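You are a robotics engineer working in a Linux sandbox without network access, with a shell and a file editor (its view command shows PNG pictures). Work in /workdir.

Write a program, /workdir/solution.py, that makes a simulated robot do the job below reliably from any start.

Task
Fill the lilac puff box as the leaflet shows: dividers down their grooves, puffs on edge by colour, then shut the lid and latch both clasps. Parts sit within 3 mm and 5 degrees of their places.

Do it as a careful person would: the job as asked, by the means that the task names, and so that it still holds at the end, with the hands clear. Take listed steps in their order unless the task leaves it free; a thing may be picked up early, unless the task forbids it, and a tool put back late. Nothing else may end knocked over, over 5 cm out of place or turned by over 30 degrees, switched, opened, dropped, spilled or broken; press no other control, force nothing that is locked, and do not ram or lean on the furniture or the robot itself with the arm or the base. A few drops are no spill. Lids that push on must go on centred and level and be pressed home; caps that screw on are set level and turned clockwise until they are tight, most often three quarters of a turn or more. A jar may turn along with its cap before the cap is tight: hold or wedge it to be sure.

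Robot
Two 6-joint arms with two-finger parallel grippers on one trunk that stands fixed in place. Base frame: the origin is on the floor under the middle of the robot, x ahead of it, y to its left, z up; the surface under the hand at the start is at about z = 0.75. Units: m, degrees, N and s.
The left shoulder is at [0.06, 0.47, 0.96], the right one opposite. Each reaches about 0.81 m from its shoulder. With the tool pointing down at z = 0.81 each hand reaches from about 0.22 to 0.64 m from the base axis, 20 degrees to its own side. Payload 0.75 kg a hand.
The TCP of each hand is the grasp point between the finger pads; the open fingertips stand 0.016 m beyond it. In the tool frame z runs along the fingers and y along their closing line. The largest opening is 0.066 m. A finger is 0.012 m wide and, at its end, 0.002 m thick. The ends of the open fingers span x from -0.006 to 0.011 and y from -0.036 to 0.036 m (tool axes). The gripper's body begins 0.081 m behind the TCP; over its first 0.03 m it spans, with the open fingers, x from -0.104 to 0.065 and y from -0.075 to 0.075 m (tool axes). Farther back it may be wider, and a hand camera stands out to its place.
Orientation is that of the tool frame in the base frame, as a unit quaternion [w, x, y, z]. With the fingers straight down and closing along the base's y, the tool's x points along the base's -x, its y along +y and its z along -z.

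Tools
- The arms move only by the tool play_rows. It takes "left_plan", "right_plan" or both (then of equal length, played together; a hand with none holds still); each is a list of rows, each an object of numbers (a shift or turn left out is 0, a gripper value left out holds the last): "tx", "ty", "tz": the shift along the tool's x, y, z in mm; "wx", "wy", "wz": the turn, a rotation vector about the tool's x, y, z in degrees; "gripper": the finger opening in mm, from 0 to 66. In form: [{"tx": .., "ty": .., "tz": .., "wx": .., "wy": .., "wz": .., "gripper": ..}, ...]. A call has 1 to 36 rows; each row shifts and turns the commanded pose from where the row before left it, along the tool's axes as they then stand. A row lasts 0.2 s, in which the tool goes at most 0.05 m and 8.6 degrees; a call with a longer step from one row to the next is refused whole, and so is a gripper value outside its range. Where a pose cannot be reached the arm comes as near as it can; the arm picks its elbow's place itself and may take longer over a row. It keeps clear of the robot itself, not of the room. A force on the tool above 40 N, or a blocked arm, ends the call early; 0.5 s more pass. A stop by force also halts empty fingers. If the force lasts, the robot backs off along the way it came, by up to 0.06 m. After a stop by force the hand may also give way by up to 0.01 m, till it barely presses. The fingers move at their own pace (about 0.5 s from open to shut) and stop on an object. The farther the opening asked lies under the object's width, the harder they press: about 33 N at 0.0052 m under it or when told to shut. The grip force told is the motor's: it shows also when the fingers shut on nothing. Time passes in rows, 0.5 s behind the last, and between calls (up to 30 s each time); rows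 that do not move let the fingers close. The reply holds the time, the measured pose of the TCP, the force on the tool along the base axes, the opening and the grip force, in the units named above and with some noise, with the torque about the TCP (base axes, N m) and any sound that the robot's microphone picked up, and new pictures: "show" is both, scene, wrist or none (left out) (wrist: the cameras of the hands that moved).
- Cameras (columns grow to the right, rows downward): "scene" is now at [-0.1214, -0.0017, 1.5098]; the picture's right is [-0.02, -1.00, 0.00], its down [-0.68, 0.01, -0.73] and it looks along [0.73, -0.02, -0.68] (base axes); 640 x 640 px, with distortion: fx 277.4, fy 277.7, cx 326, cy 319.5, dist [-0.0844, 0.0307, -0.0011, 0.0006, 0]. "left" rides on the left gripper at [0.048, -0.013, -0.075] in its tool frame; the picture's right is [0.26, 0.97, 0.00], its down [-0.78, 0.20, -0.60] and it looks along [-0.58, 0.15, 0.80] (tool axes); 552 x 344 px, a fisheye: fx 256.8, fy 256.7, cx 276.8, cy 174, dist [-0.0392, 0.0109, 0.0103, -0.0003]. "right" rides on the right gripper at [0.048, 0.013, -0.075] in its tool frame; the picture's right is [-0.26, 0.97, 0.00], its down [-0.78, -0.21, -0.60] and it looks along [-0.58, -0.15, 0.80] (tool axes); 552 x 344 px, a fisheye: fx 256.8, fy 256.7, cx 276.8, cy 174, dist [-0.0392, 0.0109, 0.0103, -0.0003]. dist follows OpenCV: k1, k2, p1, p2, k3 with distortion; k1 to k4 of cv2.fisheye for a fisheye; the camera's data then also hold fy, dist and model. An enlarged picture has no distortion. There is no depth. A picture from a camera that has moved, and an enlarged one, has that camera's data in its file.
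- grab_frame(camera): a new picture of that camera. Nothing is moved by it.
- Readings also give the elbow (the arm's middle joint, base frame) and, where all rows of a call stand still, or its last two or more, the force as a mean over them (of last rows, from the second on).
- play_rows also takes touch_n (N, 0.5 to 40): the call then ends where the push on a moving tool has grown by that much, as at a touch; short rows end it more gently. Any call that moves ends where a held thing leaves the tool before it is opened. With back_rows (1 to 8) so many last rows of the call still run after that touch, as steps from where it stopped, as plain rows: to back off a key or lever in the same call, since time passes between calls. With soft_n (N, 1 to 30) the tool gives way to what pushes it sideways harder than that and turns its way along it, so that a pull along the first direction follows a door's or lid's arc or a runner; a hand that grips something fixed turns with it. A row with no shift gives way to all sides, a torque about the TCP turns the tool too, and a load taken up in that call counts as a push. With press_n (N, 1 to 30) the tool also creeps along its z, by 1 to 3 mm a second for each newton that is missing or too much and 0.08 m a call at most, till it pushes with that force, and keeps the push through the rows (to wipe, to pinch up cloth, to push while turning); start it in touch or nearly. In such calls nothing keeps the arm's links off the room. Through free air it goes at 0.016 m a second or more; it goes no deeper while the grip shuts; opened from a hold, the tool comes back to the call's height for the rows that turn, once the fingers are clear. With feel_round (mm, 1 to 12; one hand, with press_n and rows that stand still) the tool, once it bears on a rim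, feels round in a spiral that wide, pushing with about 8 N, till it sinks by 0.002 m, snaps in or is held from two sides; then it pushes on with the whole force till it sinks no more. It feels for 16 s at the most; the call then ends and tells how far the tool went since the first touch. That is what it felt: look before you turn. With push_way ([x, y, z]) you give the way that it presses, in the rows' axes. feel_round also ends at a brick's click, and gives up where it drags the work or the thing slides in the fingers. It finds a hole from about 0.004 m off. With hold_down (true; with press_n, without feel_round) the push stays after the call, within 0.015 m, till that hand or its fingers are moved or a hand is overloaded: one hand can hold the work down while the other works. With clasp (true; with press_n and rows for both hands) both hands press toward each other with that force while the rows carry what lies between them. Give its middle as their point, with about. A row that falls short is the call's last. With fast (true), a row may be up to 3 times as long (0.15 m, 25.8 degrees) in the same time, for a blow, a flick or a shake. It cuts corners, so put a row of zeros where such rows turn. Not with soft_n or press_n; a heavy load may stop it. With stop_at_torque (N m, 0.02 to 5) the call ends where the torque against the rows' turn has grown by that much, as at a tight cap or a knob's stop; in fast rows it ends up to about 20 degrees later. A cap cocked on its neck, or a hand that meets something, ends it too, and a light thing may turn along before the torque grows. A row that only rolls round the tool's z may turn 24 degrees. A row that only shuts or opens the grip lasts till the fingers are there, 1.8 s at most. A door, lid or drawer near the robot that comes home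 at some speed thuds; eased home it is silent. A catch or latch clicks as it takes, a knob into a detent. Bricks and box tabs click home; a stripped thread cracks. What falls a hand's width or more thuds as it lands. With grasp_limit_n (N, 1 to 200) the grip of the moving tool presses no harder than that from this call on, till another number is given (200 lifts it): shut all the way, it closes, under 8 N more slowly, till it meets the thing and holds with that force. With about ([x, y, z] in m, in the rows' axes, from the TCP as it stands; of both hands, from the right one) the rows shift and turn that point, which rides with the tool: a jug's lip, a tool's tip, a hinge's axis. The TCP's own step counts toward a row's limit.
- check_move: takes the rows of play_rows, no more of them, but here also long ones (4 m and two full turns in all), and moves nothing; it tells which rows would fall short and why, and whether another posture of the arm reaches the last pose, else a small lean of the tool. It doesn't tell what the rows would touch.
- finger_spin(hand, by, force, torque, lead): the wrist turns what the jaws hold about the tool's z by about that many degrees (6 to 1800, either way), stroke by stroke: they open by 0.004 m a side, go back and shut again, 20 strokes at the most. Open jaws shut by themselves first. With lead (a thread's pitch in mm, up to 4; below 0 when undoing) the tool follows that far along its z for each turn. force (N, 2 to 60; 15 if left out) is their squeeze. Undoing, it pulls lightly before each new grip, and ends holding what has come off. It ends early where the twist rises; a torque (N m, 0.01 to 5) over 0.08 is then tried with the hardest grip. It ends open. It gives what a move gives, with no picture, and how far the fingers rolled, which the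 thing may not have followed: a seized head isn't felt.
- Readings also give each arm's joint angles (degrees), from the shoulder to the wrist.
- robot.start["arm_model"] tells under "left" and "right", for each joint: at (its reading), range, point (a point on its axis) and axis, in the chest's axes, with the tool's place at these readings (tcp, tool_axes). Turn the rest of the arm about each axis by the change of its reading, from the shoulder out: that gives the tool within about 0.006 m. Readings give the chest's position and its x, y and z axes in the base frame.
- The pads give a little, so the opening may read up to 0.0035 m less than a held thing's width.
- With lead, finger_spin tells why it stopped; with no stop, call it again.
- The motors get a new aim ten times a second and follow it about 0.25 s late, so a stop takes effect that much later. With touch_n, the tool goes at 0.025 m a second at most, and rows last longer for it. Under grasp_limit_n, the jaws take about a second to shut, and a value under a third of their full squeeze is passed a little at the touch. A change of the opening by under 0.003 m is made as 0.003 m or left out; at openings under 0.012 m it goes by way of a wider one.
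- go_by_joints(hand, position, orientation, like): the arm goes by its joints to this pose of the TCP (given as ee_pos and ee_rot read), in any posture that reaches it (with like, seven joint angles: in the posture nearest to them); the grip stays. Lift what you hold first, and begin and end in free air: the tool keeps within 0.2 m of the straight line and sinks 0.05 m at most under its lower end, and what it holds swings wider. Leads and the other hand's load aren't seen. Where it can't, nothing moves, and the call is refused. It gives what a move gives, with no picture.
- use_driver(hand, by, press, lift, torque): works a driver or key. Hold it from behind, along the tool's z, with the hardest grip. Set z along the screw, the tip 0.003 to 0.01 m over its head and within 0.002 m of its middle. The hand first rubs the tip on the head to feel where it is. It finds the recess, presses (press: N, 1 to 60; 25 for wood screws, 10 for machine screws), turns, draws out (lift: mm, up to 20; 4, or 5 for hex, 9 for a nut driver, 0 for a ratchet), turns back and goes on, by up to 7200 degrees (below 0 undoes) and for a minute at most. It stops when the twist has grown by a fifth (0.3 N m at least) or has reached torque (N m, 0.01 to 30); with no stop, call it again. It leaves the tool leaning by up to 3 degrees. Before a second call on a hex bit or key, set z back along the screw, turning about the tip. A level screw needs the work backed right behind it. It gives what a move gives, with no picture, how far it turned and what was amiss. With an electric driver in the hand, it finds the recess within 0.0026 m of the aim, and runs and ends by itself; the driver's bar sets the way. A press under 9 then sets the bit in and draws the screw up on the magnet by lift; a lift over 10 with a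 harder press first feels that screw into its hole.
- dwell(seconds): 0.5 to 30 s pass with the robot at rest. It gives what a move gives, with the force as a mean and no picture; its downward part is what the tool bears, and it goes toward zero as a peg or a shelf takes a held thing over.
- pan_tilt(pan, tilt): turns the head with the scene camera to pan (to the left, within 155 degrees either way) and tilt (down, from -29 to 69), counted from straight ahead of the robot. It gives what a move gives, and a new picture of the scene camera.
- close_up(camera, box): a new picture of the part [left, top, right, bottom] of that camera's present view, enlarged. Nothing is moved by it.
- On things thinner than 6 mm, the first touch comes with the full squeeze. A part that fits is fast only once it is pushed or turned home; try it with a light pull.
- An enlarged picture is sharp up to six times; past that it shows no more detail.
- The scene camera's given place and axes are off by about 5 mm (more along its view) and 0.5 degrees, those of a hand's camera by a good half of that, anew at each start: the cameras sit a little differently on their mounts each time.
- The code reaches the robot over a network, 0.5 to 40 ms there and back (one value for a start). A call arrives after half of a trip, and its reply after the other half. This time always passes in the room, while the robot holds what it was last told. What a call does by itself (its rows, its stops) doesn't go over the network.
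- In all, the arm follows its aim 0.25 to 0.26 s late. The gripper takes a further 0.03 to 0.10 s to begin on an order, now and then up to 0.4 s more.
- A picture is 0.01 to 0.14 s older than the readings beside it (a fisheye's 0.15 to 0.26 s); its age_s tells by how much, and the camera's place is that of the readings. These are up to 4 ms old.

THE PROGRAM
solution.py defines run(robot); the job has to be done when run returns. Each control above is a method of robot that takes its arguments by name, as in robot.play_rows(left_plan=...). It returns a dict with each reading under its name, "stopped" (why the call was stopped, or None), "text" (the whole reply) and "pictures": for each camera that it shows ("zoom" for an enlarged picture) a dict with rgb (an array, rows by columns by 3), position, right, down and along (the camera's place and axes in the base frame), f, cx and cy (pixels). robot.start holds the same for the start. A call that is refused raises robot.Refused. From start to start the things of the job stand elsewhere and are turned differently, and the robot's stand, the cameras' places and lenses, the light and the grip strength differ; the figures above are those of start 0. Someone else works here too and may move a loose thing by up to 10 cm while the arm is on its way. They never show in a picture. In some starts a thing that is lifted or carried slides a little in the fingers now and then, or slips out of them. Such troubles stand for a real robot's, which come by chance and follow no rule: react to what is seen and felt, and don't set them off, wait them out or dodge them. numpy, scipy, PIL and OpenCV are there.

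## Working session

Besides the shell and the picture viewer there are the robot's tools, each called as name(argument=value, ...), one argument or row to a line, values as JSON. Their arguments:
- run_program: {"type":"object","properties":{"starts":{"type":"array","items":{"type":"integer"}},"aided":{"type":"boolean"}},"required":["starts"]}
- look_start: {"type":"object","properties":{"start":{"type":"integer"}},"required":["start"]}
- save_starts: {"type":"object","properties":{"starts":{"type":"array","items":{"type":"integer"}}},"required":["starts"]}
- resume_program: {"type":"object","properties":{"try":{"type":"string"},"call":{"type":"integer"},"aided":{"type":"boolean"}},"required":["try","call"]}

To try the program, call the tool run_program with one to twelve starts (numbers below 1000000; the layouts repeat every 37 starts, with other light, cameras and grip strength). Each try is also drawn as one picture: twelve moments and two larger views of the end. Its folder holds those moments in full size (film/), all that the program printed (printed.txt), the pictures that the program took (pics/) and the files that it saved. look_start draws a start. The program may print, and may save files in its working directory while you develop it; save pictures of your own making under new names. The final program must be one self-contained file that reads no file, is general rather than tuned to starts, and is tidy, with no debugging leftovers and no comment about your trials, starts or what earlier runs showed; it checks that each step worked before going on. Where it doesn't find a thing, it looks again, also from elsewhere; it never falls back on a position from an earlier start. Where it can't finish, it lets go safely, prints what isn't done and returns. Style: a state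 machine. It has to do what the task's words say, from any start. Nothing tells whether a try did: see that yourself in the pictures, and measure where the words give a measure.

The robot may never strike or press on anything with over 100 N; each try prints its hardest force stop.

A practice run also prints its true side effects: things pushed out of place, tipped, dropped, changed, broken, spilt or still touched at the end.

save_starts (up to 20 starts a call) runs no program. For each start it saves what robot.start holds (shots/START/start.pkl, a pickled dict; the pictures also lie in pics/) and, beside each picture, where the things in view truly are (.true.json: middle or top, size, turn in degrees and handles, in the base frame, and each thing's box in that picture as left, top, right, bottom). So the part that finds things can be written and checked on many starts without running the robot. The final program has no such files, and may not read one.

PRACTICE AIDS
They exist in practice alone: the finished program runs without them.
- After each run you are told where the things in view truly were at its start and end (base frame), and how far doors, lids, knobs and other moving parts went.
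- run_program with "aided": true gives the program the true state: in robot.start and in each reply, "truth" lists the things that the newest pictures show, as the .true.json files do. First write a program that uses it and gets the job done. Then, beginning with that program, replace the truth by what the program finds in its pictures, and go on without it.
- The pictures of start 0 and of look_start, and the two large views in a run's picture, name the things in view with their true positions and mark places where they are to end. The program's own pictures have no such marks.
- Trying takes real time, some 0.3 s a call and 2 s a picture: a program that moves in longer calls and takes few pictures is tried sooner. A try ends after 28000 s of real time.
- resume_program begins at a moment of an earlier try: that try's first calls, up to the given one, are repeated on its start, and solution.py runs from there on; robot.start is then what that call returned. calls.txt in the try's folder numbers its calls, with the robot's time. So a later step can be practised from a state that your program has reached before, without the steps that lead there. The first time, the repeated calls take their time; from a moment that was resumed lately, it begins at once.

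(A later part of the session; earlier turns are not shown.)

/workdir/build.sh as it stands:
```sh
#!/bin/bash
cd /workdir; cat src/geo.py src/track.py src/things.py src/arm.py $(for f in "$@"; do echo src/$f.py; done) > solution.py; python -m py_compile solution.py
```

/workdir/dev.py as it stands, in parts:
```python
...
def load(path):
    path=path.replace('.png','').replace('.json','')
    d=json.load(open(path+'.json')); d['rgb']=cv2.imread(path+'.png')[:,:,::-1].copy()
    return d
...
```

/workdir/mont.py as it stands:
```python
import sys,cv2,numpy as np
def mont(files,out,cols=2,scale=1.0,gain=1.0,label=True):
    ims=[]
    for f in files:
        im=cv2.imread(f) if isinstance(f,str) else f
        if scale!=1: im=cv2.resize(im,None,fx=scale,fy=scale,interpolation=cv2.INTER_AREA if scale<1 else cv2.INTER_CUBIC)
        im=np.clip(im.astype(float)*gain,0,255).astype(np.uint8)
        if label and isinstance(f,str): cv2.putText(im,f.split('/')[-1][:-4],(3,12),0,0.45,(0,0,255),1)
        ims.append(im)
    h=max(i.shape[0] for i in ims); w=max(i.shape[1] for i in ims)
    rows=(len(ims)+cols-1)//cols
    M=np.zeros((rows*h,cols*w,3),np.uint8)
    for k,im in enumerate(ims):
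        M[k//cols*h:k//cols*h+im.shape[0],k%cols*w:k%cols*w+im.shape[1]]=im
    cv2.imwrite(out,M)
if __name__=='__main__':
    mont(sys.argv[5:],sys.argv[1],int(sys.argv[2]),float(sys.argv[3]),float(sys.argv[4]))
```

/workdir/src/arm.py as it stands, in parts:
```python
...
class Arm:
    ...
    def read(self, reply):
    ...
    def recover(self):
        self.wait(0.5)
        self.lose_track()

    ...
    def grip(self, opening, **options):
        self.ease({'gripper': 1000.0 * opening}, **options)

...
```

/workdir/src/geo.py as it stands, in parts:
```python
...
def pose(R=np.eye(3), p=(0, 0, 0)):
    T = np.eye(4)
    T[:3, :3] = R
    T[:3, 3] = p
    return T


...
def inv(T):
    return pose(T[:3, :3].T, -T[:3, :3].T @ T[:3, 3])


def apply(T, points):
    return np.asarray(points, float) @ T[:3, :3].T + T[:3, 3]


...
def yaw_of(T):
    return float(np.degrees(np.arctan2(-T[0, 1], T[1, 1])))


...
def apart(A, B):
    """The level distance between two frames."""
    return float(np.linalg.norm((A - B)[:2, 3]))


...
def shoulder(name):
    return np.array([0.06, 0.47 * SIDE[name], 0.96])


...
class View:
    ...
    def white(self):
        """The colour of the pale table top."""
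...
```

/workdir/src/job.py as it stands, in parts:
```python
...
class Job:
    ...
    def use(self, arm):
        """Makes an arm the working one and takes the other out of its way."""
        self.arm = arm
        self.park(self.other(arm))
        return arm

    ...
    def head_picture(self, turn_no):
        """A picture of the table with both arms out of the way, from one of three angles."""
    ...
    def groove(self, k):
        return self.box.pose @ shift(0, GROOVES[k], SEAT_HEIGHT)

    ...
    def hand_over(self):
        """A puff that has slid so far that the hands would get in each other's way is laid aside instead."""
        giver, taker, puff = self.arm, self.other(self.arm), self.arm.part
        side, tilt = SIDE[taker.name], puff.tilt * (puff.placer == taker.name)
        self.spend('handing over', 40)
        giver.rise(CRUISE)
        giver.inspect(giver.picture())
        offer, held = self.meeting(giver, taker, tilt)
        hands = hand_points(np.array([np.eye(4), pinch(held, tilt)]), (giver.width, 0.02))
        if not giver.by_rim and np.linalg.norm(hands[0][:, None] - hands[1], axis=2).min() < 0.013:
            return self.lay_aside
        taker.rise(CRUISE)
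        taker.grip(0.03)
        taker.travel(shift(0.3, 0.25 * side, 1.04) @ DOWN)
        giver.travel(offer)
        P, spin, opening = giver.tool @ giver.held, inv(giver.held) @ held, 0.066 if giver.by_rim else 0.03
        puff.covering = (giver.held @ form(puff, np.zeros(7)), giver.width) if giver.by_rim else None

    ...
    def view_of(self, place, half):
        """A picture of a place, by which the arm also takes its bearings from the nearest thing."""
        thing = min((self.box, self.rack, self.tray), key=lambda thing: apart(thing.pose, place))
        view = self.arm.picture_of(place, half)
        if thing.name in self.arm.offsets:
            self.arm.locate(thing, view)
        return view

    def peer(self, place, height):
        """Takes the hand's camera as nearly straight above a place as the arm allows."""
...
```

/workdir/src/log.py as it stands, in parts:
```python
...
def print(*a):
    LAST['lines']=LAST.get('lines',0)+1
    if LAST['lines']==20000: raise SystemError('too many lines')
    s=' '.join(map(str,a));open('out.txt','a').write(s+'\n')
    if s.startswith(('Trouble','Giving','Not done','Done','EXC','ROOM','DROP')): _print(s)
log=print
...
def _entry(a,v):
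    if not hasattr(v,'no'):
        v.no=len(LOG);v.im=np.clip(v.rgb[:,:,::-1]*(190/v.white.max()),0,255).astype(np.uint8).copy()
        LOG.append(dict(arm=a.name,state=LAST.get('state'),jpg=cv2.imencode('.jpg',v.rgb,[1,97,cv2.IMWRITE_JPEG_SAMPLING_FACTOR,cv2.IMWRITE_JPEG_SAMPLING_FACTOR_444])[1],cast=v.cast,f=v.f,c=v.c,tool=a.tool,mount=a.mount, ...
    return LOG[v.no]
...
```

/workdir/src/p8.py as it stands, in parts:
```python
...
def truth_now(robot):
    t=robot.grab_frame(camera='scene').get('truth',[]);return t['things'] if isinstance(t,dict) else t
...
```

```bash
cd /workdir && for r in runs/03[3-8]_*; do grep -A1 "STATE hand_over" $r/out.txt | grep held; done | awk '{print $3}' | sort | uniq -c; for r in runs/03[3-8]_*; do grep -A1 "STATE hand_over" $r/out.txt | grep "held NO"; done | cut -c1-100; echo; for r in runs/03[3-8]_*; do grep -A2 "STATE seat_puff" $r/out.txt | grep held; done | awk '{print $3}' | sort | uniq -c; echo; for r in runs/03[3-8]_*; do grep -A2 "STATE seat_divider" $r/out.txt | grep held; done | cut -c1-110 | awk '{print}' | sort -k3,3 | head -30
```

```text
      5 NO
    101 ok
  81    held NO s 0.40 n 22 by [0. 0. 0.] [0. 0. 0.] at [-126.9 -221.4  126.9] [60.1 12.6 30.4]
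  84    held NO s 0.47 n 26 by [0. 0. 0.] [0. 0. 0.] at [-395.3 -424.3  253.2] [52.3 30.1 69.4]
  86    held NO s 0.36 n 20 by [0. 0. 0.] [0. 0. 0.] at [-390.9 -427.6  252.5] [52.6 30.  69.5]
  88    held NO s 0.42 n 23 by [0. 0. 0.] [0. 0. 0.] at [-392.7 -425.1  253.6] [52.6 29.9 69.2]
  128    held NO s 0.44 n 32 by [0. 0. 0.] [0. 0. 0.] at [ -0.6 118.5 122.4] [179.5  -1.6  -7.2]

      3 NO
      2 in
    196 ok

  31    held NO s 0.42 n 35 by [0. 0. 0.] [0. 0. 0.] at [ -3.6  42.1 109.3] [ 0.8 -5.9 -0.8]
  38    held NO s 0.47 n 31 by [0. 0. 0.] [0. 0. 0.] at [  3.7  40.7 109.2] [ 0.5 -6.9 -1.3]
  38    held NO s 0.49 n 31 by [0. 0. 0.] [0. 0. 0.] at [ -0.9  93.3 112. ] [-1.3 -6.2 -1.1]
  41    held NO s 0.41 n 26 by [0. 0. 0.] [0. 0. 0.] at [ -0.5  41.8 110.8] [ 0.2 -6.5 -0.9]
  44    held NO s 0.61 n 35 by [0. 0. 0.] [0. 0. 0.] at [  1.4  42.7 109. ] [ 0.6 -6.5 -1.7]
  10    held ok s 0.99 n 88 by [1.1 0.1 0. ] [ 0.1 -0.3 -0.5] at [ -0.9 -46.3 113.6] [ 0.4 -7.1 -1.5]
  10    held ok s 1.00 n 90 by [ 0.4  0.2 -0. ] [ 0.1 -0.3 -0.4] at [ -2.3 -46.9 114.2] [ 0.1 -7.1 -1. ]
  10    held ok s 1.00 n 90 by [ 0.5  0.2 -0. ] [ 0.1 -0.1 -0.4] at [ -3.6 -47.3 113.4] [ 0.2 -6.6 -1. ]
  10    held ok s 1.00 n 90 by [ 0.5  0.3 -0. ] [-0.2 -0.2 -0.4] at [ -1.9 -44.9 109.9] [-0.  -6.8 -0.4]
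  10    held ok s 1.00 n 90 by [ 0.6  0.2 -0. ] [ 0.2 -0.4 -0.2] at [ -3.  -45.  114.4] [ 0.4 -6.9 -0.4]
  10    held ok s 1.00 n 90 by [ 1.   0.3 -0. ] [ 0.1 -0.4 -0.2] at [ -2.  -45.4 112.3] [ 0.4 -7.2 -0.5]
  10    held ok s 1.00 n 92 by [ 1.2  0.2 -0. ] [ 0.1 -0.3 -0.3] at [ -0.8 -43.4 112.6] [ 0.1 -6.6 -0.4]
  10    held ok s 1.00 n 92 by [1.6 0.3 0. ] [ 0.  -0.4 -0.2] at [ -1.4 -44.7 113.2] [ 0.2 -7.  -0.5]
  10    held ok s 1.00 n 93 by [ 1.6  0.2 -0. ] [ 0.1 -0.4 -0.2] at [ -0.  -43.8 112.7] [ 0.1 -6.9 -0.6]
  11    held ok s 0.77 n 70 by [ 1.2 -0.1  0. ] [0.4 0.1 0.3] at [  3.9 -91.6 115.3] [ 0.3 -7.5  0.2]
  11    held ok s 0.86 n 74 by [ 0.8 -0.1 -0.1] [0.9 1.4 0.1] at [  6.  -88.3 115.5] [ 1.5 -5.8  0.4]
  11    held ok s 0.89 n 82 by [-0.1  0.  -0. ] [1.1 0.8 0.3] at [  1.6 -92.3 113.3] [ 1.4 -6.4 -0.2]
  11    held ok s 0.90 n 83 by [ 0.6 -0.1 -0. ] [1.4 1.3 0.3] at [  3.6 -89.8 112.4] [ 1.5 -5.4 -0.3]
  11    held ok s 0.91 n 77 by [ 1.3 -0.  -0. ] [0.6 0.1 0.4] at [  6.2 -94.9 113.4] [ 1.4 -6.9  0. ]
  11    held ok s 0.91 n 80 by [ 0.8 -0.1 -0. ] [1.3 1.  0.3] at [  4.3 -92.6 111.3] [ 1.5 -6.  -0.1]
  11    held ok s 0.93 n 84 by [-0.1  0.4  0. ] [-0.2 -0.5  0.1] at [ -0.1 -86.5 114.2] [-0.3 -8.   0.5]
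  11    held ok s 0.94 n 87 by [0.6 0.5 0.1] [-0.2 -1.8  0.7] at [  2.3 -93.9 113.4] [-0.3 -9.   0.3]
  11    held ok s 0.97 n 84 by [0.3 0.3 0. ] [ 0.1 -0.3  0.3] at [  5.3 -86.5 114.2] [ 0.3 -7.5  0.2]
  11    held ok s 0.97 n 87 by [-0.   0.4  0. ] [ 0.1 -0.3  0.3] at [  3.2 -89.2 113. ] [ 0.3 -7.7  0.4]
  11    held ok s 0.97 n 88 by [-0.7  0.4 -0. ] [ 0.  -0.5  0.3] at [  1.2 -87.2 114.4] [-0.2 -7.5  0.1]
  11    held ok s 0.98 n 89 by [ 0.2  0.3 -0. ] [-0.1 -0.7  0.3] at [ -0.1 -87.7 113. ] [-0.2 -7.7  0.4]
  11    held ok s 0.99 n 89 by [ 0.4  0.4 -0. ] [ 0.1 -0.4  0.6] at [  3.6 -84.6 113.9] [-0.  -7.8  0.4]
  11    held ok s 0.99 n 89 by [ 0.5  0.2 -0. ] [ 0.  -0.6  0.2] at [  1.  -86.1 115.8] [ 0.1 -7.8  0.3]
  11    held ok s 0.99 n 90 by [ 0.5  0.4 -0. ] [ 0.  -0.8  0.3] at [  0.8 -88.6 113.3] [-0.1 -7.9  0.3]
  14    held ok s 1.00 n 89 by [-0.5  0.4  0. ] [ 0.  -0.9  0.4] at [  1.9 -86.9 114.7] [-0.1 -7.8  0.2]
```

```bash
cd /workdir && grep -l "left the fingers" runs/0[0-3]*/out.txt | while read f; do if ! grep -q DROP $f; then echo $f; grep -B6 "left the fingers" $f | cut -c1-170| head -8; fi; done; ls runs | wc -l
```

```text
runs/024_start2/out.txt
STATE hand_over call 358 t 531 goal 5
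  92    held ok s 0.84 n 64 by [-1.   0.   1.5] [-0.1  0.   0.1] at [ -60.7 -371.   108.5] [-0.6 -5.5 -4.1]
  93    spot pink puff s 0.72 n 55 [-2.  12.5  4.1] [-1.  -0.   2.6]
  94    spot pink puff s 0.79 n 59 [ 0.7  0.3 -0.1] [-0.9 -0.   0.3]
STATE seat_puff call 371 t 556 goal 5
  stopped stopped in row 9 (left hand): the held thing left the tool; the commanded pose is now the measured one
Trouble: the pink puff has left the fingers
91
```

```bash
cd /workdir && python - <<'E'
p='src/job.py';s=open(p).read()
s=s.replace("if not giver.by_rim and np.linalg.norm(hands[0][:, None] - hands[1], axis=2).min() < 0.013:","if not giver.by_rim and (giver.trust < 0.5 or np.linalg.norm(hands[0][:, None] - hands[1], axis=2).min() < 0.013):")
open(p,'w').write(s)
E
head -n -1 src/p8.py > src/p9.py; cat >> src/p9.py <<'E'
SEED=1;DROP_KINDS=(Divider,);DROP_P=0.75;FUSE=17;MAX_DROPS=5;DROP_STATES=('seat_divider',)
def probe(job):
    state=job.begin;known=[]
    while state:
        if state.__name__=='g' and not job.rack.full and not any(a.part for a in job.arms): break
        try: state=state()
        except Strayed as s:
            for a in job.arms: a.recover()
            job.head_picture(0);t=[x for x in truth_now(job.robot) if x['name']=='divider']
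            v=job.head_picture(0);e=_entry(job.arm,v);e['truth']=t;e['scene']=v.T;cv2.imwrite('d%03d.jpg'%v.no,v.im)
            B=job.box.pose
            odd=[x for x in t if all(np.linalg.norm(np.array(x['centre'])-k)>0.006 for k in known+[job.groove(j)[:3,3] for j in job.box.dividers]) and all(np.linalg.norm(np.array(x['centre'])-apply(job.rack.pose,job.rack.slots[j]))>0.012 for j in job.rack.full)]
            print('ODD',v.no,[((apply(inv(B),x['centre'])*1000).round(),x['yaw']-yaw_of(B),x['tilt'],x.get('size')) for x in odd])
            known+=[np.array(x['centre']) for x in odd]
            for x in odd[:1]:
                P=pose(p=x['centre']);arm=job.use(min(job.arms,key=lambda a:apart(pose(p=shoulder(a.name)),P)));arm.grip(0.066)
                for h,half in((0.29,0.9),(0.23,0.6)):
                    job.peer(P,h);v=job.view_of(P,half);e=_entry(arm,v);e['truth']=x;e['tool']=arm.tool;cv2.imwrite('c%03d.jpg'%v.no,np.clip(v.rgb[:,:,::-1]*(190/v.white.max()),0,255).astype(np.uint8));print('  VIEW',v.no)
            state=job.choose
        except Trouble as t: print('Trouble',t);state=job.regroup
        except Stuck as t: print('Trouble stuck',t);break
E
./build.sh job log p9; python - <<'E'
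import json;print(json.dumps([x for x in json.load(open('/workdir/shots/0/pics/000_scene.true.json')) if x['name']=='divider'][0]) if 0 else open(__import__('glob').glob('/workdir/shots/0/**/*scene*.true.json',recursive=True)[0]).read()[:1500])
E
```

```text
{"time_s": 0.0, "things": [{"name": "lilac puff box", "centre": [0.388, 0.049, 0.779], "size": [0.268, 0.105, 0.059], "yaw": -95.0, "tilt": 0, "foot_top_z": [0.75, 0.809], "box": [260, 357, 349, 400]}, {"name": "divider", "centre": [0.305, 0.407, 0.785], "size": [0.002, 0.093, 0.054], "yaw": -95.0, "tilt": 0, "foot_top_z": [0.758, 0.812], "box": [174, 384, 194, 419]}, {"name": "divider", "centre": [0.302, 0.369, 0.785], "size": [0.002, 0.093, 0.054], "yaw": -95.0, "tilt": 0, "foot_top_z": [0.758, 0.812], "box": [187, 385, 205, 420]}, {"name": "divider", "centre": [0.299, 0.331, 0.785], "size": [0.002, 0.093, 0.054], "yaw": -95.0, "tilt": 0, "foot_top_z": [0.758, 0.812], "box": [200, 386, 217, 421]}, {"name": "divider", "centre": [0.295, 0.293, 0.785], "size": [0.002, 0.093, 0.054], "yaw": -95.0, "tilt": 0, "foot_top_z": [0.758, 0.812], "box": [214, 387, 228, 422]}, {"name": "divider", "centre": [0.292, 0.255, 0.785], "size": [0.002, 0.093, 0.054], "yaw": -95.0, "tilt": 0, "foot_top_z": [0.758, 0.812], "box": [227, 388, 240, 423]}, {"name": "brown cushion puff", "centre": [0.38, -0.189, 0.785], "size": [0.054, 0.054, 0.016], "yaw": 18.0, "tilt": 90, "foot_top_z": [0.756, 0.814], "box": [375, 370, 387, 387]}, {"name": "brown cushion puff", "centre": [0.504, -0.313, 0.785], "size": [0.054, 0.054, 0.016], "yaw": 18.0, "tilt": 90, "foot_top_z": [0.756, 0.814], "box": [404, 340, 416, 356]}, {"name": "purple cushion puff", "centre": [0.336, -0.312, 0.785], "size": [0.054, 0.054, 0.0
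```

run_program(
  starts=[0,3,9,12,17,20],
  aided=true,
)

```text
start 0: the program ran to its end; ended at 227 s after 164 calls; force stops 0; side effects: none; picture: runs/039_start0/film.png
truly, at the start (base frame, m): lilac puff box middle [0.388, 0.049, 0.779], turned -95.0 degrees; divider middle [0.305, 0.407, 0.785], turned -95.0 degrees; divider middle [0.302, 0.369, 0.785], turned -95.0 degrees; divider middle [0.299, 0.331, 0.785], turned -95.0 degrees; divider middle [0.295, 0.293, 0.785], turned -95.0 degrees; divider middle [0.292, 0.255, 0.785], turned -95.0 degrees; brown cushion puff middle [0.38, -0.189, 0.785], turned 18.0 degrees; brown cushion puff middle [0.504, -0.313, 0.785], turned 18.0 degrees; purple cushion puff middle [0.336, -0.312, 0.785], turned 18.0 degrees; purple cushion puff middle [0.473, -0.214, 0.785], turned 18.0 degrees; pink cushion puff middle [0.428, -0.338, 0.785], turned 18.0 degrees; pink cushion puff middle [0.304, -0.213, 0.785], turned 18.0 degrees; yellow cushion puff middle [0.396, -0.238, 0.785], turned 18.0 degrees; yellow cushion puff middle [0.488, -0.264, 0.785], turned 18.0 degrees; green cushion puff middle [0.32, -0.263, 0.785], turned 18.0 degrees; green cushion puff middle [0.412, -0.288, 0.785], turned 18.0 degrees
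truly, at the end (base frame, m): lilac puff box middle [0.386, 0.048, 0.779], turned -96.0 degrees; divider middle [0.306, 0.406, 0.785], turned -95.0 degrees; divider middle [0.384, 0.005, 0.781], turned -96.0 degrees; divider middle [0.302, 0.331, 0.775], turned -90.0 degrees; divider middle [0.402, 0.093, 0.755], turned 174.0 degrees; divider middle [0.292, 0.255, 0.785], turned -95.0 degrees; brown cushion puff middle [0.38, -0.189, 0.785], turned 18.0 degrees; brown cushion puff middle [0.504, -0.313, 0.785], turned 18.0 degrees; purple cushion puff middle [0.336, -0.312, 0.785], turned 18.0 degrees; purple cushion puff middle [0.473, -0.214, 0.785], turned 18.0 degrees; pink cushion puff middle [0.428, -0.338, 0.785], turned 18.0 degrees; pink cushion puff middle [0.304, -0.213, 0.785], turned 18.0 degrees; yellow cushion puff middle [0.396, -0.238, 0.785], turned 18.0 degrees; yellow cushion puff middle [0.488, -0.264, 0.785], turned 18.0 degrees; green cushion puff middle [0.32, -0.263, 0.785], turned 18.0 degrees; green cushion puff middle [0.412, -0.288, 0.785], turned 18.0 degrees
DROP divider in seat_divider left at [-72.2 137.1 130.7] [-0.2 -1.4 -0.2]
DROP divider in seat_divider left at [  0.1  -8.  134.8] [ 1.  -5.  -0.8]
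DROP divider in seat_divider left at [-72.8 220.8 136.3] [-0.1 -0.9 -0.6]
DROP divider in seat_divider left at [-117.8  346.8   86.6] [-0.2  0.2  0.2]
Done score: n 15 worst P1 473.3 P3 420.7 P5 400.8 yaw 24

start 3: the program ran to its end; ended at 258 s after 180 calls; force stops 0; side effects: none; picture: runs/039_start3/film.png
truly, at the start (base frame, m): lilac puff box middle [0.416, 0.036, 0.779], turned -102.0 degrees; divider middle [0.476, 0.408, 0.785], turned -83.0 degrees; divider middle [0.481, 0.37, 0.785], turned -83.0 degrees; divider middle [0.485, 0.332, 0.785], turned -83.0 degrees; divider middle [0.49, 0.295, 0.785], turned -83.0 degrees; divider middle [0.495, 0.257, 0.785], turned -83.0 degrees; brown cushion puff middle [0.417, -0.184, 0.785], turned -15.0 degrees; brown cushion puff middle [0.455, -0.356, 0.785], turned -15.0 degrees; purple cushion puff middle [0.313, -0.265, 0.785], turned -15.0 degrees; purple cushion puff middle [0.481, -0.255, 0.785], turned -15.0 degrees; pink cushion puff middle [0.378, -0.335, 0.785], turned -15.0 degrees; pink cushion puff middle [0.34, -0.164, 0.785], turned -15.0 degrees; yellow cushion puff middle [0.404, -0.235, 0.785], turned -15.0 degrees; yellow cushion puff middle [0.468, -0.305, 0.785], turned -15.0 degrees; green cushion puff middle [0.327, -0.214, 0.785], turned -15.0 degrees; green cushion puff middle [0.391, -0.285, 0.785], turned -15.0 degrees
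truly, at the end (base frame, m): lilac puff box middle [0.414, 0.039, 0.779], turned -103.0 degrees; divider middle [0.407, -0.004, 0.783], turned -103.0 degrees; divider middle [0.481, 0.371, 0.785], turned -82.0 degrees; divider middle [0.485, 0.333, 0.785], turned -82.0 degrees; divider middle [0.407, -0.003, 0.755], turned 159.0 degrees; divider middle [0.495, 0.258, 0.785], turned -82.0 degrees; brown cushion puff middle [0.417, -0.184, 0.785], turned -15.0 degrees; brown cushion puff middle [0.455, -0.356, 0.785], turned -15.0 degrees; purple cushion puff middle [0.313, -0.265, 0.785], turned -15.0 degrees; purple cushion puff middle [0.481, -0.255, 0.785], turned -15.0 degrees; pink cushion puff middle [0.378, -0.335, 0.785], turned -15.0 degrees; pink cushion puff middle [0.34, -0.164, 0.785], turned -15.0 degrees; yellow cushion puff middle [0.404, -0.235, 0.785], turned -15.0 degrees; yellow cushion puff middle [0.468, -0.305, 0.785], turned -15.0 degrees; green cushion puff middle [0.327, -0.214, 0.785], turned -15.0 degrees; green cushion puff middle [0.391, -0.285, 0.785], turned -15.0 degrees
DROP divider in seat_divider left at [ 34.1 233.1  98.6] [-0.5 -0.5 18.9]
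DROP divider in seat_divider right at [  1.  -41.  116.9] [ 0.3 -0.2 -0.3]
DROP divider in seat_divider left at [ 10.6 310.  116.1] [-0.3 -0.2 19.2]
DROP divider in seat_divider left at [  0.  343.8  77.7] [-0.4 -0.2 20.2]
Done score: n 15 worst P1 493.4 P5 388.6 P3 377.5 yaw 21

start 9: the program ran to its end; ended at 181 s after 136 calls; force stops 0; side effects: none; picture: runs/039_start9/film.png
truly, at the start (base frame, m): lilac puff box middle [0.45, -0.009, 0.779], turned -71.0 degrees; divider middle [0.53, 0.383, 0.785], turned -118.0 degrees; divider middle [0.512, 0.349, 0.785], turned -118.0 degrees; divider middle [0.495, 0.316, 0.785], turned -118.0 degrees; divider middle [0.477, 0.282, 0.785], turned -118.0 degrees; divider middle [0.459, 0.248, 0.785], turned -118.0 degrees; brown cushion puff middle [0.436, -0.238, 0.785], turned 7.0 degrees; brown cushion puff middle [0.534, -0.384, 0.785], turned 7.0 degrees; purple cushion puff middle [0.369, -0.351, 0.785], turned 7.0 degrees; purple cushion puff middle [0.522, -0.28, 0.785], turned 7.0 degrees; pink cushion puff middle [0.455, -0.393, 0.785], turned 7.0 degrees; pink cushion puff middle [0.357, -0.248, 0.785], turned 7.0 degrees; yellow cushion puff middle [0.442, -0.29, 0.785], turned 7.0 degrees; yellow cushion puff middle [0.528, -0.332, 0.785], turned 7.0 degrees; green cushion puff middle [0.363, -0.3, 0.785], turned 7.0 degrees; green cushion puff middle [0.449, -0.342, 0.785], turned 7.0 degrees
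truly, at the end (base frame, m): lilac puff box middle [0.45, -0.009, 0.779], turned -71.0 degrees; divider middle [0.53, 0.383, 0.785], turned -118.0 degrees; divider middle [0.529, 0.172, 0.756], turned 152.0 degrees; divider middle [0.495, 0.316, 0.785], turned -118.0 degrees; divider middle [0.485, 0.279, 0.793], turned -118.0 degrees; divider middle [0.48, 0.091, 0.81], turned -161.0 degrees; brown cushion puff middle [0.436, -0.238, 0.785], turned 7.0 degrees; brown cushion puff middle [0.534, -0.384, 0.785], turned 7.0 degrees; purple cushion puff middle [0.369, -0.351, 0.785], turned 7.0 degrees; purple cushion puff middle [0.522, -0.28, 0.785], turned 7.0 degrees; pink cushion puff middle [0.455, -0.393, 0.785], turned 7.0 degrees; pink cushion puff middle [0.357, -0.248, 0.785], turned 7.0 degrees; yellow cushion puff middle [0.442, -0.29, 0.785], turned 7.0 degrees; yellow cushion puff middle [0.528, -0.332, 0.785], turned 7.0 degrees; green cushion puff middle [0.363, -0.3, 0.785], turned 7.0 degrees; green cushion puff middle [0.449, -0.342, 0.785], turned 7.0 degrees
DROP divider in seat_divider left at [ -3.2  40.3 112.2] [-0.1 -7.  -0.2]
DROP divider in seat_divider left at [120.5 265.6 117.8] [ -0.1  -0.2 -47.1]
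DROP divider in seat_divider left at [150.6 289.5  87.2] [  0.1   0.  -47. ]
DROP divider in seat_divider left at [ 59.1  91.5 114. ] [  2.4  -2.7 -11.8]
DROP divider in seat_divider left at [207.3 339.4 107.2] [  0.1  -0.1 -47.4]
Done score: n 15 worst P1 485.2 P3 402.0 P5 397.3 yaw 43

start 12: the program ran to its end; ended at 187 s after 138 calls; force stops 0; side effects: none; picture: runs/039_start12/film.png
truly, at the start (base frame, m): lilac puff box middle [0.406, 0.113, 0.779], turned -91.0 degrees; divider middle [0.328, 0.476, 0.785], turned -56.0 degrees; divider middle [0.349, 0.445, 0.785], turned -56.0 degrees; divider middle [0.37, 0.413, 0.785], turned -56.0 degrees; divider middle [0.391, 0.381, 0.785], turned -56.0 degrees; divider middle [0.412, 0.35, 0.785], turned -56.0 degrees; brown cushion puff middle [0.427, -0.08, 0.785], turned -1.0 degrees; brown cushion puff middle [0.504, -0.238, 0.785], turned -1.0 degrees; purple cushion puff middle [0.345, -0.182, 0.785], turned -1.0 degrees; purple cushion puff middle [0.506, -0.134, 0.785], turned -1.0 degrees; pink cushion puff middle [0.424, -0.236, 0.785], turned -1.0 degrees; pink cushion puff middle [0.347, -0.078, 0.785], turned -1.0 degrees; yellow cushion puff middle [0.426, -0.132, 0.785], turned -1.0 degrees; yellow cushion puff middle [0.505, -0.186, 0.785], turned -1.0 degrees; green cushion puff middle [0.346, -0.13, 0.785], turned -1.0 degrees; green cushion puff middle [0.425, -0.184, 0.785], turned -1.0 degrees
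truly, at the end (base frame, m): lilac puff box middle [0.405, 0.113, 0.779], turned -92.0 degrees; divider middle [0.328, 0.476, 0.785], turned -57.0 degrees; divider middle [0.349, 0.445, 0.785], turned -56.0 degrees; divider middle [0.405, 0.025, 0.781], turned -92.0 degrees; divider middle [0.411, 0.169, 0.757], turned -92.0 degrees; divider middle [0.42, 0.086, 0.755], turned 110.0 degrees; brown cushion puff middle [0.427, -0.08, 0.785], turned -1.0 degrees; brown cushion puff middle [0.504, -0.238, 0.785], turned -1.0 degrees; purple cushion puff middle [0.345, -0.182, 0.785], turned -1.0 degrees; purple cushion puff middle [0.506, -0.134, 0.785], turned -1.0 degrees; pink cushion puff middle [0.424, -0.236, 0.785], turned -1.0 degrees; pink cushion puff middle [0.347, -0.078, 0.785], turned -1.0 degrees; yellow cushion puff middle [0.426, -0.132, 0.785], turned -1.0 degrees; yellow cushion puff middle [0.505, -0.186, 0.785], turned -1.0 degrees; green cushion puff middle [0.346, -0.13, 0.785], turned -1.0 degrees; green cushion puff middle [0.425, -0.184, 0.785], turned -1.0 degrees
DROP divider in seat_divider left at [ -2.4 -88.4 110.1] [ 0.3 -6.6 -0.4]
DROP divider in seat_divider left at [ 25.2 -16.9 118.6] [ 0.6 -5.4  6.5]
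DROP divider in seat_divider left at [-72.2 328.9 115.1] [-0.1 -0.  35. ]
DROP divider in seat_divider left at [-90.5 359.5  95.7] [-0.1  0.  34.3]
Done score: n 15 worst P1 461.6 P5 362.5 P3 357.9 yaw 36

start 17: the program ran to its end; ended at 186 s after 137 calls; force stops 0; side effects: none; picture: runs/039_start17/film.png
truly, at the start (base frame, m): lilac puff box middle [0.432, 0.078, 0.779], turned -89.0 degrees; divider middle [0.503, 0.449, 0.785], turned -82.0 degrees; divider middle [0.508, 0.411, 0.785], turned -82.0 degrees; divider middle [0.514, 0.374, 0.785], turned -82.0 degrees; divider middle [0.519, 0.336, 0.785], turned -82.0 degrees; divider middle [0.524, 0.298, 0.785], turned -82.0 degrees; brown cushion puff middle [0.509, -0.133, 0.785], turned 6.0 degrees; brown cushion puff middle [0.604, -0.28, 0.785], turned 6.0 degrees; purple cushion puff middle [0.44, -0.245, 0.785], turned 6.0 degrees; purple cushion puff middle [0.594, -0.177, 0.785], turned 6.0 degrees; pink cushion puff middle [0.524, -0.288, 0.785], turned 6.0 degrees; pink cushion puff middle [0.429, -0.141, 0.785], turned 6.0 degrees; yellow cushion puff middle [0.514, -0.185, 0.785], turned 6.0 degrees; yellow cushion puff middle [0.599, -0.228, 0.785], turned 6.0 degrees; green cushion puff middle [0.434, -0.193, 0.785], turned 6.0 degrees; green cushion puff middle [0.519, -0.237, 0.785], turned 6.0 degrees
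truly, at the end (base frame, m): lilac puff box middle [0.432, 0.078, 0.779], turned -89.0 degrees; divider middle [0.537, 0.407, 0.775], turned -84.0 degrees; divider middle [0.516, 0.232, 0.756], turned 98.0 degrees; divider middle [0.496, 0.369, 0.795], turned -82.0 degrees; divider middle [0.539, 0.339, 0.795], turned -83.0 degrees; divider middle [0.519, 0.072, 0.806], turned -179.0 degrees; brown cushion puff middle [0.509, -0.133, 0.785], turned 6.0 degrees; brown cushion puff middle [0.604, -0.28, 0.785], turned 6.0 degrees; purple cushion puff middle [0.44, -0.245, 0.785], turned 6.0 degrees; purple cushion puff middle [0.594, -0.177, 0.785], turned 6.0 degrees; pink cushion puff middle [0.524, -0.288, 0.785], turned 6.0 degrees; pink cushion puff middle [0.429, -0.141, 0.785], turned 6.0 degrees; yellow cushion puff middle [0.514, -0.185, 0.785], turned 6.0 degrees; yellow cushion puff middle [0.599, -0.228, 0.785], turned 6.0 degrees; green cushion puff middle [0.434, -0.193, 0.785], turned 6.0 degrees; green cushion puff middle [0.519, -0.237, 0.785], turned 6.0 degrees
DROP divider in seat_divider left at [ -3.  -89.5 111.7] [ 0.2 -6.7 -0.3]
DROP divider in seat_divider left at [104.8 184.2 120.3] [ 0.8 -0.8  3. ]
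DROP divider in seat_divider left at [108.5 195.9 118.5] [ 0.6 -0.7  2.5]
DROP divider in seat_divider left at [ 94.2  65.3 118.4] [ 1.1 -2.4  0.2]
DROP divider in seat_divider left at [121.5 207.4 119.2] [1.2 0.2 0.8]
Done score: n 15 worst P1 490.3 P5 389.8 P3 380.3 yaw 7

start 20: the program ran to its end; ended at 175 s after 133 calls; force stops 0; side effects: none; picture: runs/039_start20/film.png
truly, at the start (base frame, m): lilac puff box middle [0.405, 0.067, 0.779], turned -90.0 degrees; divider middle [0.464, 0.465, 0.785], turned -89.0 degrees; divider middle [0.464, 0.427, 0.785], turned -89.0 degrees; divider middle [0.464, 0.389, 0.785], turned -89.0 degrees; divider middle [0.465, 0.351, 0.785], turned -89.0 degrees; divider middle [0.465, 0.313, 0.785], turned -89.0 degrees; brown cushion puff middle [0.41, -0.149, 0.785], turned 10.0 degrees; brown cushion puff middle [0.516, -0.289, 0.785], turned 10.0 degrees; purple cushion puff middle [0.349, -0.265, 0.785], turned 10.0 degrees; purple cushion puff middle [0.498, -0.186, 0.785], turned 10.0 degrees; pink cushion puff middle [0.437, -0.302, 0.785], turned 10.0 degrees; pink cushion puff middle [0.332, -0.162, 0.785], turned 10.0 degrees; yellow cushion puff middle [0.419, -0.2, 0.785], turned 10.0 degrees; yellow cushion puff middle [0.507, -0.237, 0.785], turned 10.0 degrees; green cushion puff middle [0.34, -0.213, 0.785], turned 10.0 degrees; green cushion puff middle [0.428, -0.251, 0.785], turned 10.0 degrees
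truly, at the end (base frame, m): lilac puff box middle [0.403, 0.068, 0.779], turned -90.0 degrees; divider middle [0.463, 0.466, 0.785], turned -89.0 degrees; divider middle [0.405, -0.019, 0.781], turned -90.0 degrees; divider middle [0.473, 0.372, 0.791], turned -86.0 degrees; divider middle [0.464, 0.35, 0.785], turned -90.0 degrees; divider middle [0.464, 0.314, 0.785], turned -89.0 degrees; brown cushion puff middle [0.41, -0.149, 0.785], turned 10.0 degrees; brown cushion puff middle [0.516, -0.289, 0.785], turned 10.0 degrees; purple cushion puff middle [0.349, -0.265, 0.785], turned 10.0 degrees; purple cushion puff middle [0.498, -0.186, 0.785], turned 10.0 degrees; pink cushion puff middle [0.437, -0.302, 0.785], turned 10.0 degrees; pink cushion puff middle [0.332, -0.162, 0.785], turned 10.0 degrees; yellow cushion puff middle [0.419, -0.2, 0.785], turned 10.0 degrees; yellow cushion puff middle [0.507, -0.237, 0.785], turned 10.0 degrees; green cushion puff middle [0.34, -0.213, 0.785], turned 10.0 degrees; green cushion puff middle [0.428, -0.251, 0.785], turned 10.0 degrees
DROP divider in seat_divider left at [ 53.  247.2 113.5] [0.  0.1 0. ]
DROP divider in seat_divider left at [ 53.3 283.5 116.5] [-0.2  0.2  1. ]
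DROP divider in seat_divider left at [ 90.3 190.5 120.4] [ 1.3 -0.2 -1. ]
DROP divider in seat_divider left at [ 50.7 397.4 116.1] [0.3 0.2 1.1]
Done score: n 15 worst P1 471.4 P3 394.2 P5 384.5 yaw 10
```

```bash
cd /workdir && for r in runs/039_*; do echo $r; grep "DROP\|ODD\|VIEW\|EXC" $r/out.txt | sed 's/array//g; s/np.float64//g' | cut -c1-200; done; python - <<'E'
import pickle
L=pickle.load(open('/workdir/runs/039_start17/log.pkl','rb'))
print([e['truth'] for e in L if 'truth' in e and isinstance(e['truth'],dict)])
E
```

```text
runs/039_start0
DROP divider in seat_divider left at [-72.2 137.1 130.7] [-0.2 -1.4 -0.2]
ODD 4 [(([-119.,  196.,   35.]), -89.13921748527414, 0, [0.002, 0.093, 0.054])]
  VIEW 5
  VIEW 6
DROP divider in seat_divider left at [  0.1  -8.  134.8] [ 1.  -5.  -0.8]
ODD 9 [(([ 7., 47.,  5.]), 179.86078251472586, 90, [0.002, 0.093, 0.054])]
  VIEW 10
  VIEW 11
DROP divider in seat_divider left at [-72.8 220.8 136.3] [-0.1 -0.9 -0.6]
ODD 14 [(([-119.,  275.,   25.]), 85.89083381015878, 90, [0.002, 0.093, 0.054])]
  VIEW 15
  VIEW 16
ODD 26 [(([ -1., -46.,  31.]), -90.34002867961723, 0, [0.002, 0.093, 0.054])]
  VIEW 27
  VIEW 28
DROP divider in seat_divider left at [-117.8  346.8   86.6] [-0.2  0.2  0.2]
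ODD 31 [(([-121.,  348.,   35.]), -89.00762154343396, 0, [0.002, 0.093, 0.054])]
  VIEW 32
  VIEW 33
runs/039_start12
DROP divider in seat_divider left at [ -2.4 -88.4 110.1] [ 0.3 -6.6 -0.4]
ODD 4 [(([ 11., -36.,   5.]), -0.6057923191147199, 90, [0.002, 0.093, 0.054])]
  VIEW 5
  VIEW 6
DROP divider in seat_divider left at [ 25.2 -16.9 118.6] [ 0.6 -5.4  6.5]
ODD 9 [(([-3., 47.,  7.]), -90.73509209316164, 90, [0.002, 0.093, 0.054])]
  VIEW 10
  VIEW 11
DROP divider in seat_divider left at [-72.2 328.9 115.1] [-0.1 -0.  35. ]
ODD 20 [(([-69., 319.,  35.]), -54.729441126362524, 0, [0.002, 0.093, 0.054]), (([ -3., -99.,  31.]), -90.72944112636253, 0, [0.002, 0.093, 0.054])]
  VIEW 21
  VIEW 22
DROP divider in seat_divider left at [-90.5 359.5  95.7] [-0.1  0.  34.3]
ODD 25 [(([-90., 350.,  35.]), -55.729441126362524, 0, [0.002, 0.093, 0.054])]
  VIEW 26
  VIEW 27
runs/039_start17
DROP divider in seat_divider left at [ -3.  -89.5 111.7] [ 0.2 -6.7 -0.3]
ODD 4 [(([84., -2., 56.]), -181.39033579944356, 91, [0.002, 0.093, 0.054])]
  VIEW 5
  VIEW 6
DROP divider in seat_divider left at [104.8 184.2 120.3] [ 0.8 -0.8  3. ]
ODD 9 [(([111., 268.,  45.]), -85.19974840040605, 14, [0.002, 0.093, 0.054])]
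  VIEW 10
  VIEW 11
DROP divider in seat_divider left at [108.5 195.9 118.5] [ 0.6 -0.7  2.5]
ODD 14 [(([ 68., 303.,  45.]), -84.19974840040605, 13, [0.002, 0.093, 0.054])]
  VIEW 15
  VIEW 16
DROP divider in seat_divider left at [ 94.2  65.3 118.4] [ 1.1 -2.4  0.2]
ODD 19 [(([ 83., 162.,   6.]), 95.80025159959395, 96, [0.002, 0.093, 0.054])]
  VIEW 20
  VIEW 21
DROP divider in seat_divider left at [121.5 207.4 119.2] [1.2 0.2 0.8]
ODD 24 [(([111., 337.,  25.]), -86.19974840040605, 90, [0.002, 0.093, 0.054])]
  VIEW 25
  VIEW 26
runs/039_start20
DROP divider in seat_divider left at [ 53.  247.2 113.5] [0.  0.1 0. ]
ODD 4 [(([ 56., 245.,  35.]), -88.94885653972311, 0, [0.002, 0.093, 0.054])]
  VIEW 5
  VIEW 6
DROP divider in seat_divider left at [ 53.3 283.5 116.5] [-0.2  0.2  1. ]
ODD 9 [(([ 55., 283.,  35.]), -89.94885653972311, 3, [0.002, 0.093, 0.054])]
  VIEW 10
  VIEW 11
DROP divider in seat_divider left at [ 90.3 190.5 120.4] [ 1.3 -0.2 -1. ]
ODD 14 [(([ 64., 304.,  41.]), -85.94885653972311, 49, [0.002, 0.093, 0.054])]
  VIEW 15
  VIEW 16
DROP divider in seat_divider left at [ 50.7 397.4 116.1] [0.3 0.2 1.1]
ODD 25 [(([ 51., 397.,  35.]), -88.54347561049957, 0, [0.002, 0.093, 0.054])]
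  VIEW 26
  VIEW 27
runs/039_start3
DROP divider in seat_divider left at [ 34.1 233.1  98.6] [-0.5 -0.5 18.9]
ODD 4 [(([ 33., 228.,  35.]), -71.79248124675952, 0, [0.002, 0.093, 0.054])]
  VIEW 5
  VIEW 6
DROP divider in seat_divider right at [  1.  -41.  116.9] [ 0.3 -0.2 -0.3]
ODD 16 [(([  3., -40.,  74.]), -91.01984616736624, 15, [0.002, 0.093, 0.054])]
  VIEW 17
  VIEW 18
DROP divider in seat_divider left at [ 10.6 310.  116.1] [-0.3 -0.2 19.2]
ODD 21 [(([ 10., 305.,  35.]), -70.6669438166077, 0, [0.002, 0.093, 0.054])]
  VIEW 22
  VIEW 23
DROP divider in seat_divider left at [  0.  343.8  77.7] [-0.4 -0.2 20.2]
ODD 26 [(([ -2., 342.,  35.]), -70.6669438166077, 0, [0.002, 0.093, 0.054])]
  VIEW 27
  VIEW 28
runs/039_start9
DROP divider in seat_divider left at [ -3.2  40.3 112.2] [-0.1 -7.  -0.2]
ODD 4 [(([56., 78., 60.]), -181.97464006572872, 89, [0.002, 0.093, 0.054])]
  VIEW 5
  VIEW 6
DROP divider in seat_divider left at [120.5 265.6 117.8] [ -0.1  -0.2 -47.1]
ODD 9 [(([123., 255.,  43.]), -138.65505402218878, 12, [0.002, 0.093, 0.054])]
  VIEW 10
  VIEW 11
DROP divider in seat_divider left at [150.6 289.5  87.2] [  0.1   0.  -47. ]
ODD 14 [(([145., 286.,  35.]), -138.65505402218878, 0, [0.002, 0.093, 0.054])]
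  VIEW 15
  VIEW 16
DROP divider in seat_divider left at [ 59.1  91.5 114. ] [  2.4  -2.7 -11.8]
ODD 19 [(([126., 140.,   6.]), 131.34494597781122, 92, [0.002, 0.093, 0.054])]
  VIEW 20
  VIEW 21
DROP divider in seat_divider left at [207.3 339.4 107.2] [  0.1  -0.1 -47.4]
ODD 24 [(([202., 337.,  35.]), -138.65505402218878, 0, [0.002, 0.093, 0.054])]
  VIEW 25
  VIEW 26
[{'name': 'divider', 'centre': [0.519, 0.072, 0.806], 'size': [0.002, 0.093, 0.054], 'yaw': -179.0, 'tilt': 91, 'foot_top_z': [0.798, 0.814]}, {'name': 'divider', 'centre': [0.519, 0.072, 0.806], 'size': [0.002, 0.093, 0.054], 'yaw': -179.0, 'tilt': 91, 'foot_top_z': [0.798, 0.814]}, {'name': 'divider', 'centre': [0.539, 0.339, 0.795], 'size': [0.002, 0.093, 0.054], 'yaw': -83.0, 'tilt': 14, 'foot_top_z': [0.758, 0.832]}, {'name': 'divider', 'centre': [0.539, 0.339, 0.795], 'size': [0.002, 0.093, 0.054], 'yaw': -83.0, 'tilt': 14, 'foot_top_z': [0.758, 0.832]}, {'name': 'divider', 'centre': [0.495, 0.372, 0.795], 'size': [0.002, 0.093, 0.054], 'yaw': -82.0, 'tilt': 13, 'foot_top_z': [0.758, 0.832]}, {'name': 'divider', 'centre': [0.495, 0.372, 0.795], 'size': [0.002, 0.093, 0.054], 'yaw': -82.0, 'tilt': 13, 'foot_top_z': [0.758, 0.832]}, {'name': 'divider', 'centre': [0.516, 0.232, 0.756], 'size': [0.002, 0.093, 0.054], 'yaw': 98.0, 'tilt': 96, 'foot_top_z': [0.75, 0.762]}, {'name': 'divider', 'centre': [0.516, 0.232, 0.756], 'size': [0.002, 0.093, 0.054], 'yaw': 98.0, 'tilt': 96, 'foot_top_z': [0.75, 0.762]}, {'name': 'divider', 'centre': [0.537, 0.407, 0.775], 'size': [0.002, 0.093, 0.054], 'yaw': -84.0, 'tilt': 90, 'foot_top_z': [0.774, 0.776]}, {'name': 'divider', 'centre': [0.537, 0.407, 0.775], 'size': [0.002, 0.093, 0.054], 'yaw': -84.0, 'tilt': 90, 'foot_top_z': [0.774, 0.776]}]
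```

```bash
cd /workdir && python mont.py v/a.png 4 0.5 1 runs/039_start0/c010.jpg runs/039_start0/c015.jpg runs/039_start12/c005.jpg runs/039_start17/c005.jpg runs/039_start17/c010.jpg runs/039_start17/c020.jpg runs/039_start17/c025.jpg runs/039_start20/c015.jpg runs/039_start3/c017.jpg runs/039_start9/c005.jpg runs/039_start9/c020.jpg runs/039_start9/c010.jpg; python -c "
import cv2;print(cv2.imread('/workdir/v/a.png').shape,cv2.imread('/workdir/runs/039_start0/c010.jpg').shape)"; sed -n '/call 9[0-9] /,/ODD 26/p' runs/039_start0/out.txt | tail -22 | cut -c1-170
```

```text
(828, 1104, 3) (552, 552, 3)
STATE seat_divider call 93 t 127 goal 3
  19 l box ok  s 0.84 n 144 moved [-1.2  2.2 -0.2] tip [ -3.1 -45.7 122.8] [  0.6 -18.7  -0.3]
  19    held ok s 1.00 n 87 by [ 1.5  0.2 -0. ] [ 0.1  0.1 -0.2] at [ -0.1 -45.4 113.8] [ 0.7 -6.7 -0.5]
  20 l box ok  s 0.78 n 86 moved [ 0.7 -0.2 -0. ] tip [ -2.3 -44.5 104.2] [ -0.3 -19.1   0.1]
  20    held ok s 1.00 n 89 by [-0.   0.   0.2] [0. 0. 0.] at [  0.7 -44.4  95.4] [-0.1 -7.  -0.1]
    drawn [ 1.5  1.6 -0.4] [ 0.1 -0.2 -0. ]
  21 l box ok  s 0.88 n 49 moved [ 0.4  0.8 -0.5] tip [ -3.5 -44.3  83. ] [ -0.1 -15.5   0.8]
  21    held ok s 0.90 n 80 by [-0.4 -0.   0.6] [-0.   0.2 -0. ] at [ -1.5 -44.1  74.6] [ 0.  -3.2  0.6]
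    ends [-44.86  -0.61  14.11  44.99   0.35  19.18]
    depth [ 0.6 -1.   2.6] [0.1 0.1 0.1]
STATE check_divider call 105 t 147 goal 3
  22 l box ok  s 0.78 n 66 moved [-3.5  0.3  0.5] tip [-1.9 14.8 85.5] [ -0.1 -11.2   0.3]
    seated 3 0.00015500026661905558
STATE fetch_divider call 108 t 151 goal 3
  23 r box ok {'wide': True} s 0.97 n 175 moved [0.3 1.7 0.5] tip [-31.4 -54.5 218.2] [ -0.8 -10.1  -1. ]
  24 r box ok  s 0.89 n 124 moved [-0.1  1.  -0. ] tip [  1.7 -46.3 118.5] [  0.2 -12.1  -0.3]
  25 r box ok  s 0.83 n 59 moved [-0.3 -0.7  0. ] tip [  2.8 -45.1  74. ] [  0.1 -12.   -0.1]
STATE seat_divider call 121 t 173 goal 4
  stopped stopped in row 6 (right hand): the held thing left the tool; the commanded pose is now the measured one
ODD 26 [(array([ -1., -46.,  31.]), -90.34002867961723, 0, [0.002, 0.093, 0.054])]
```

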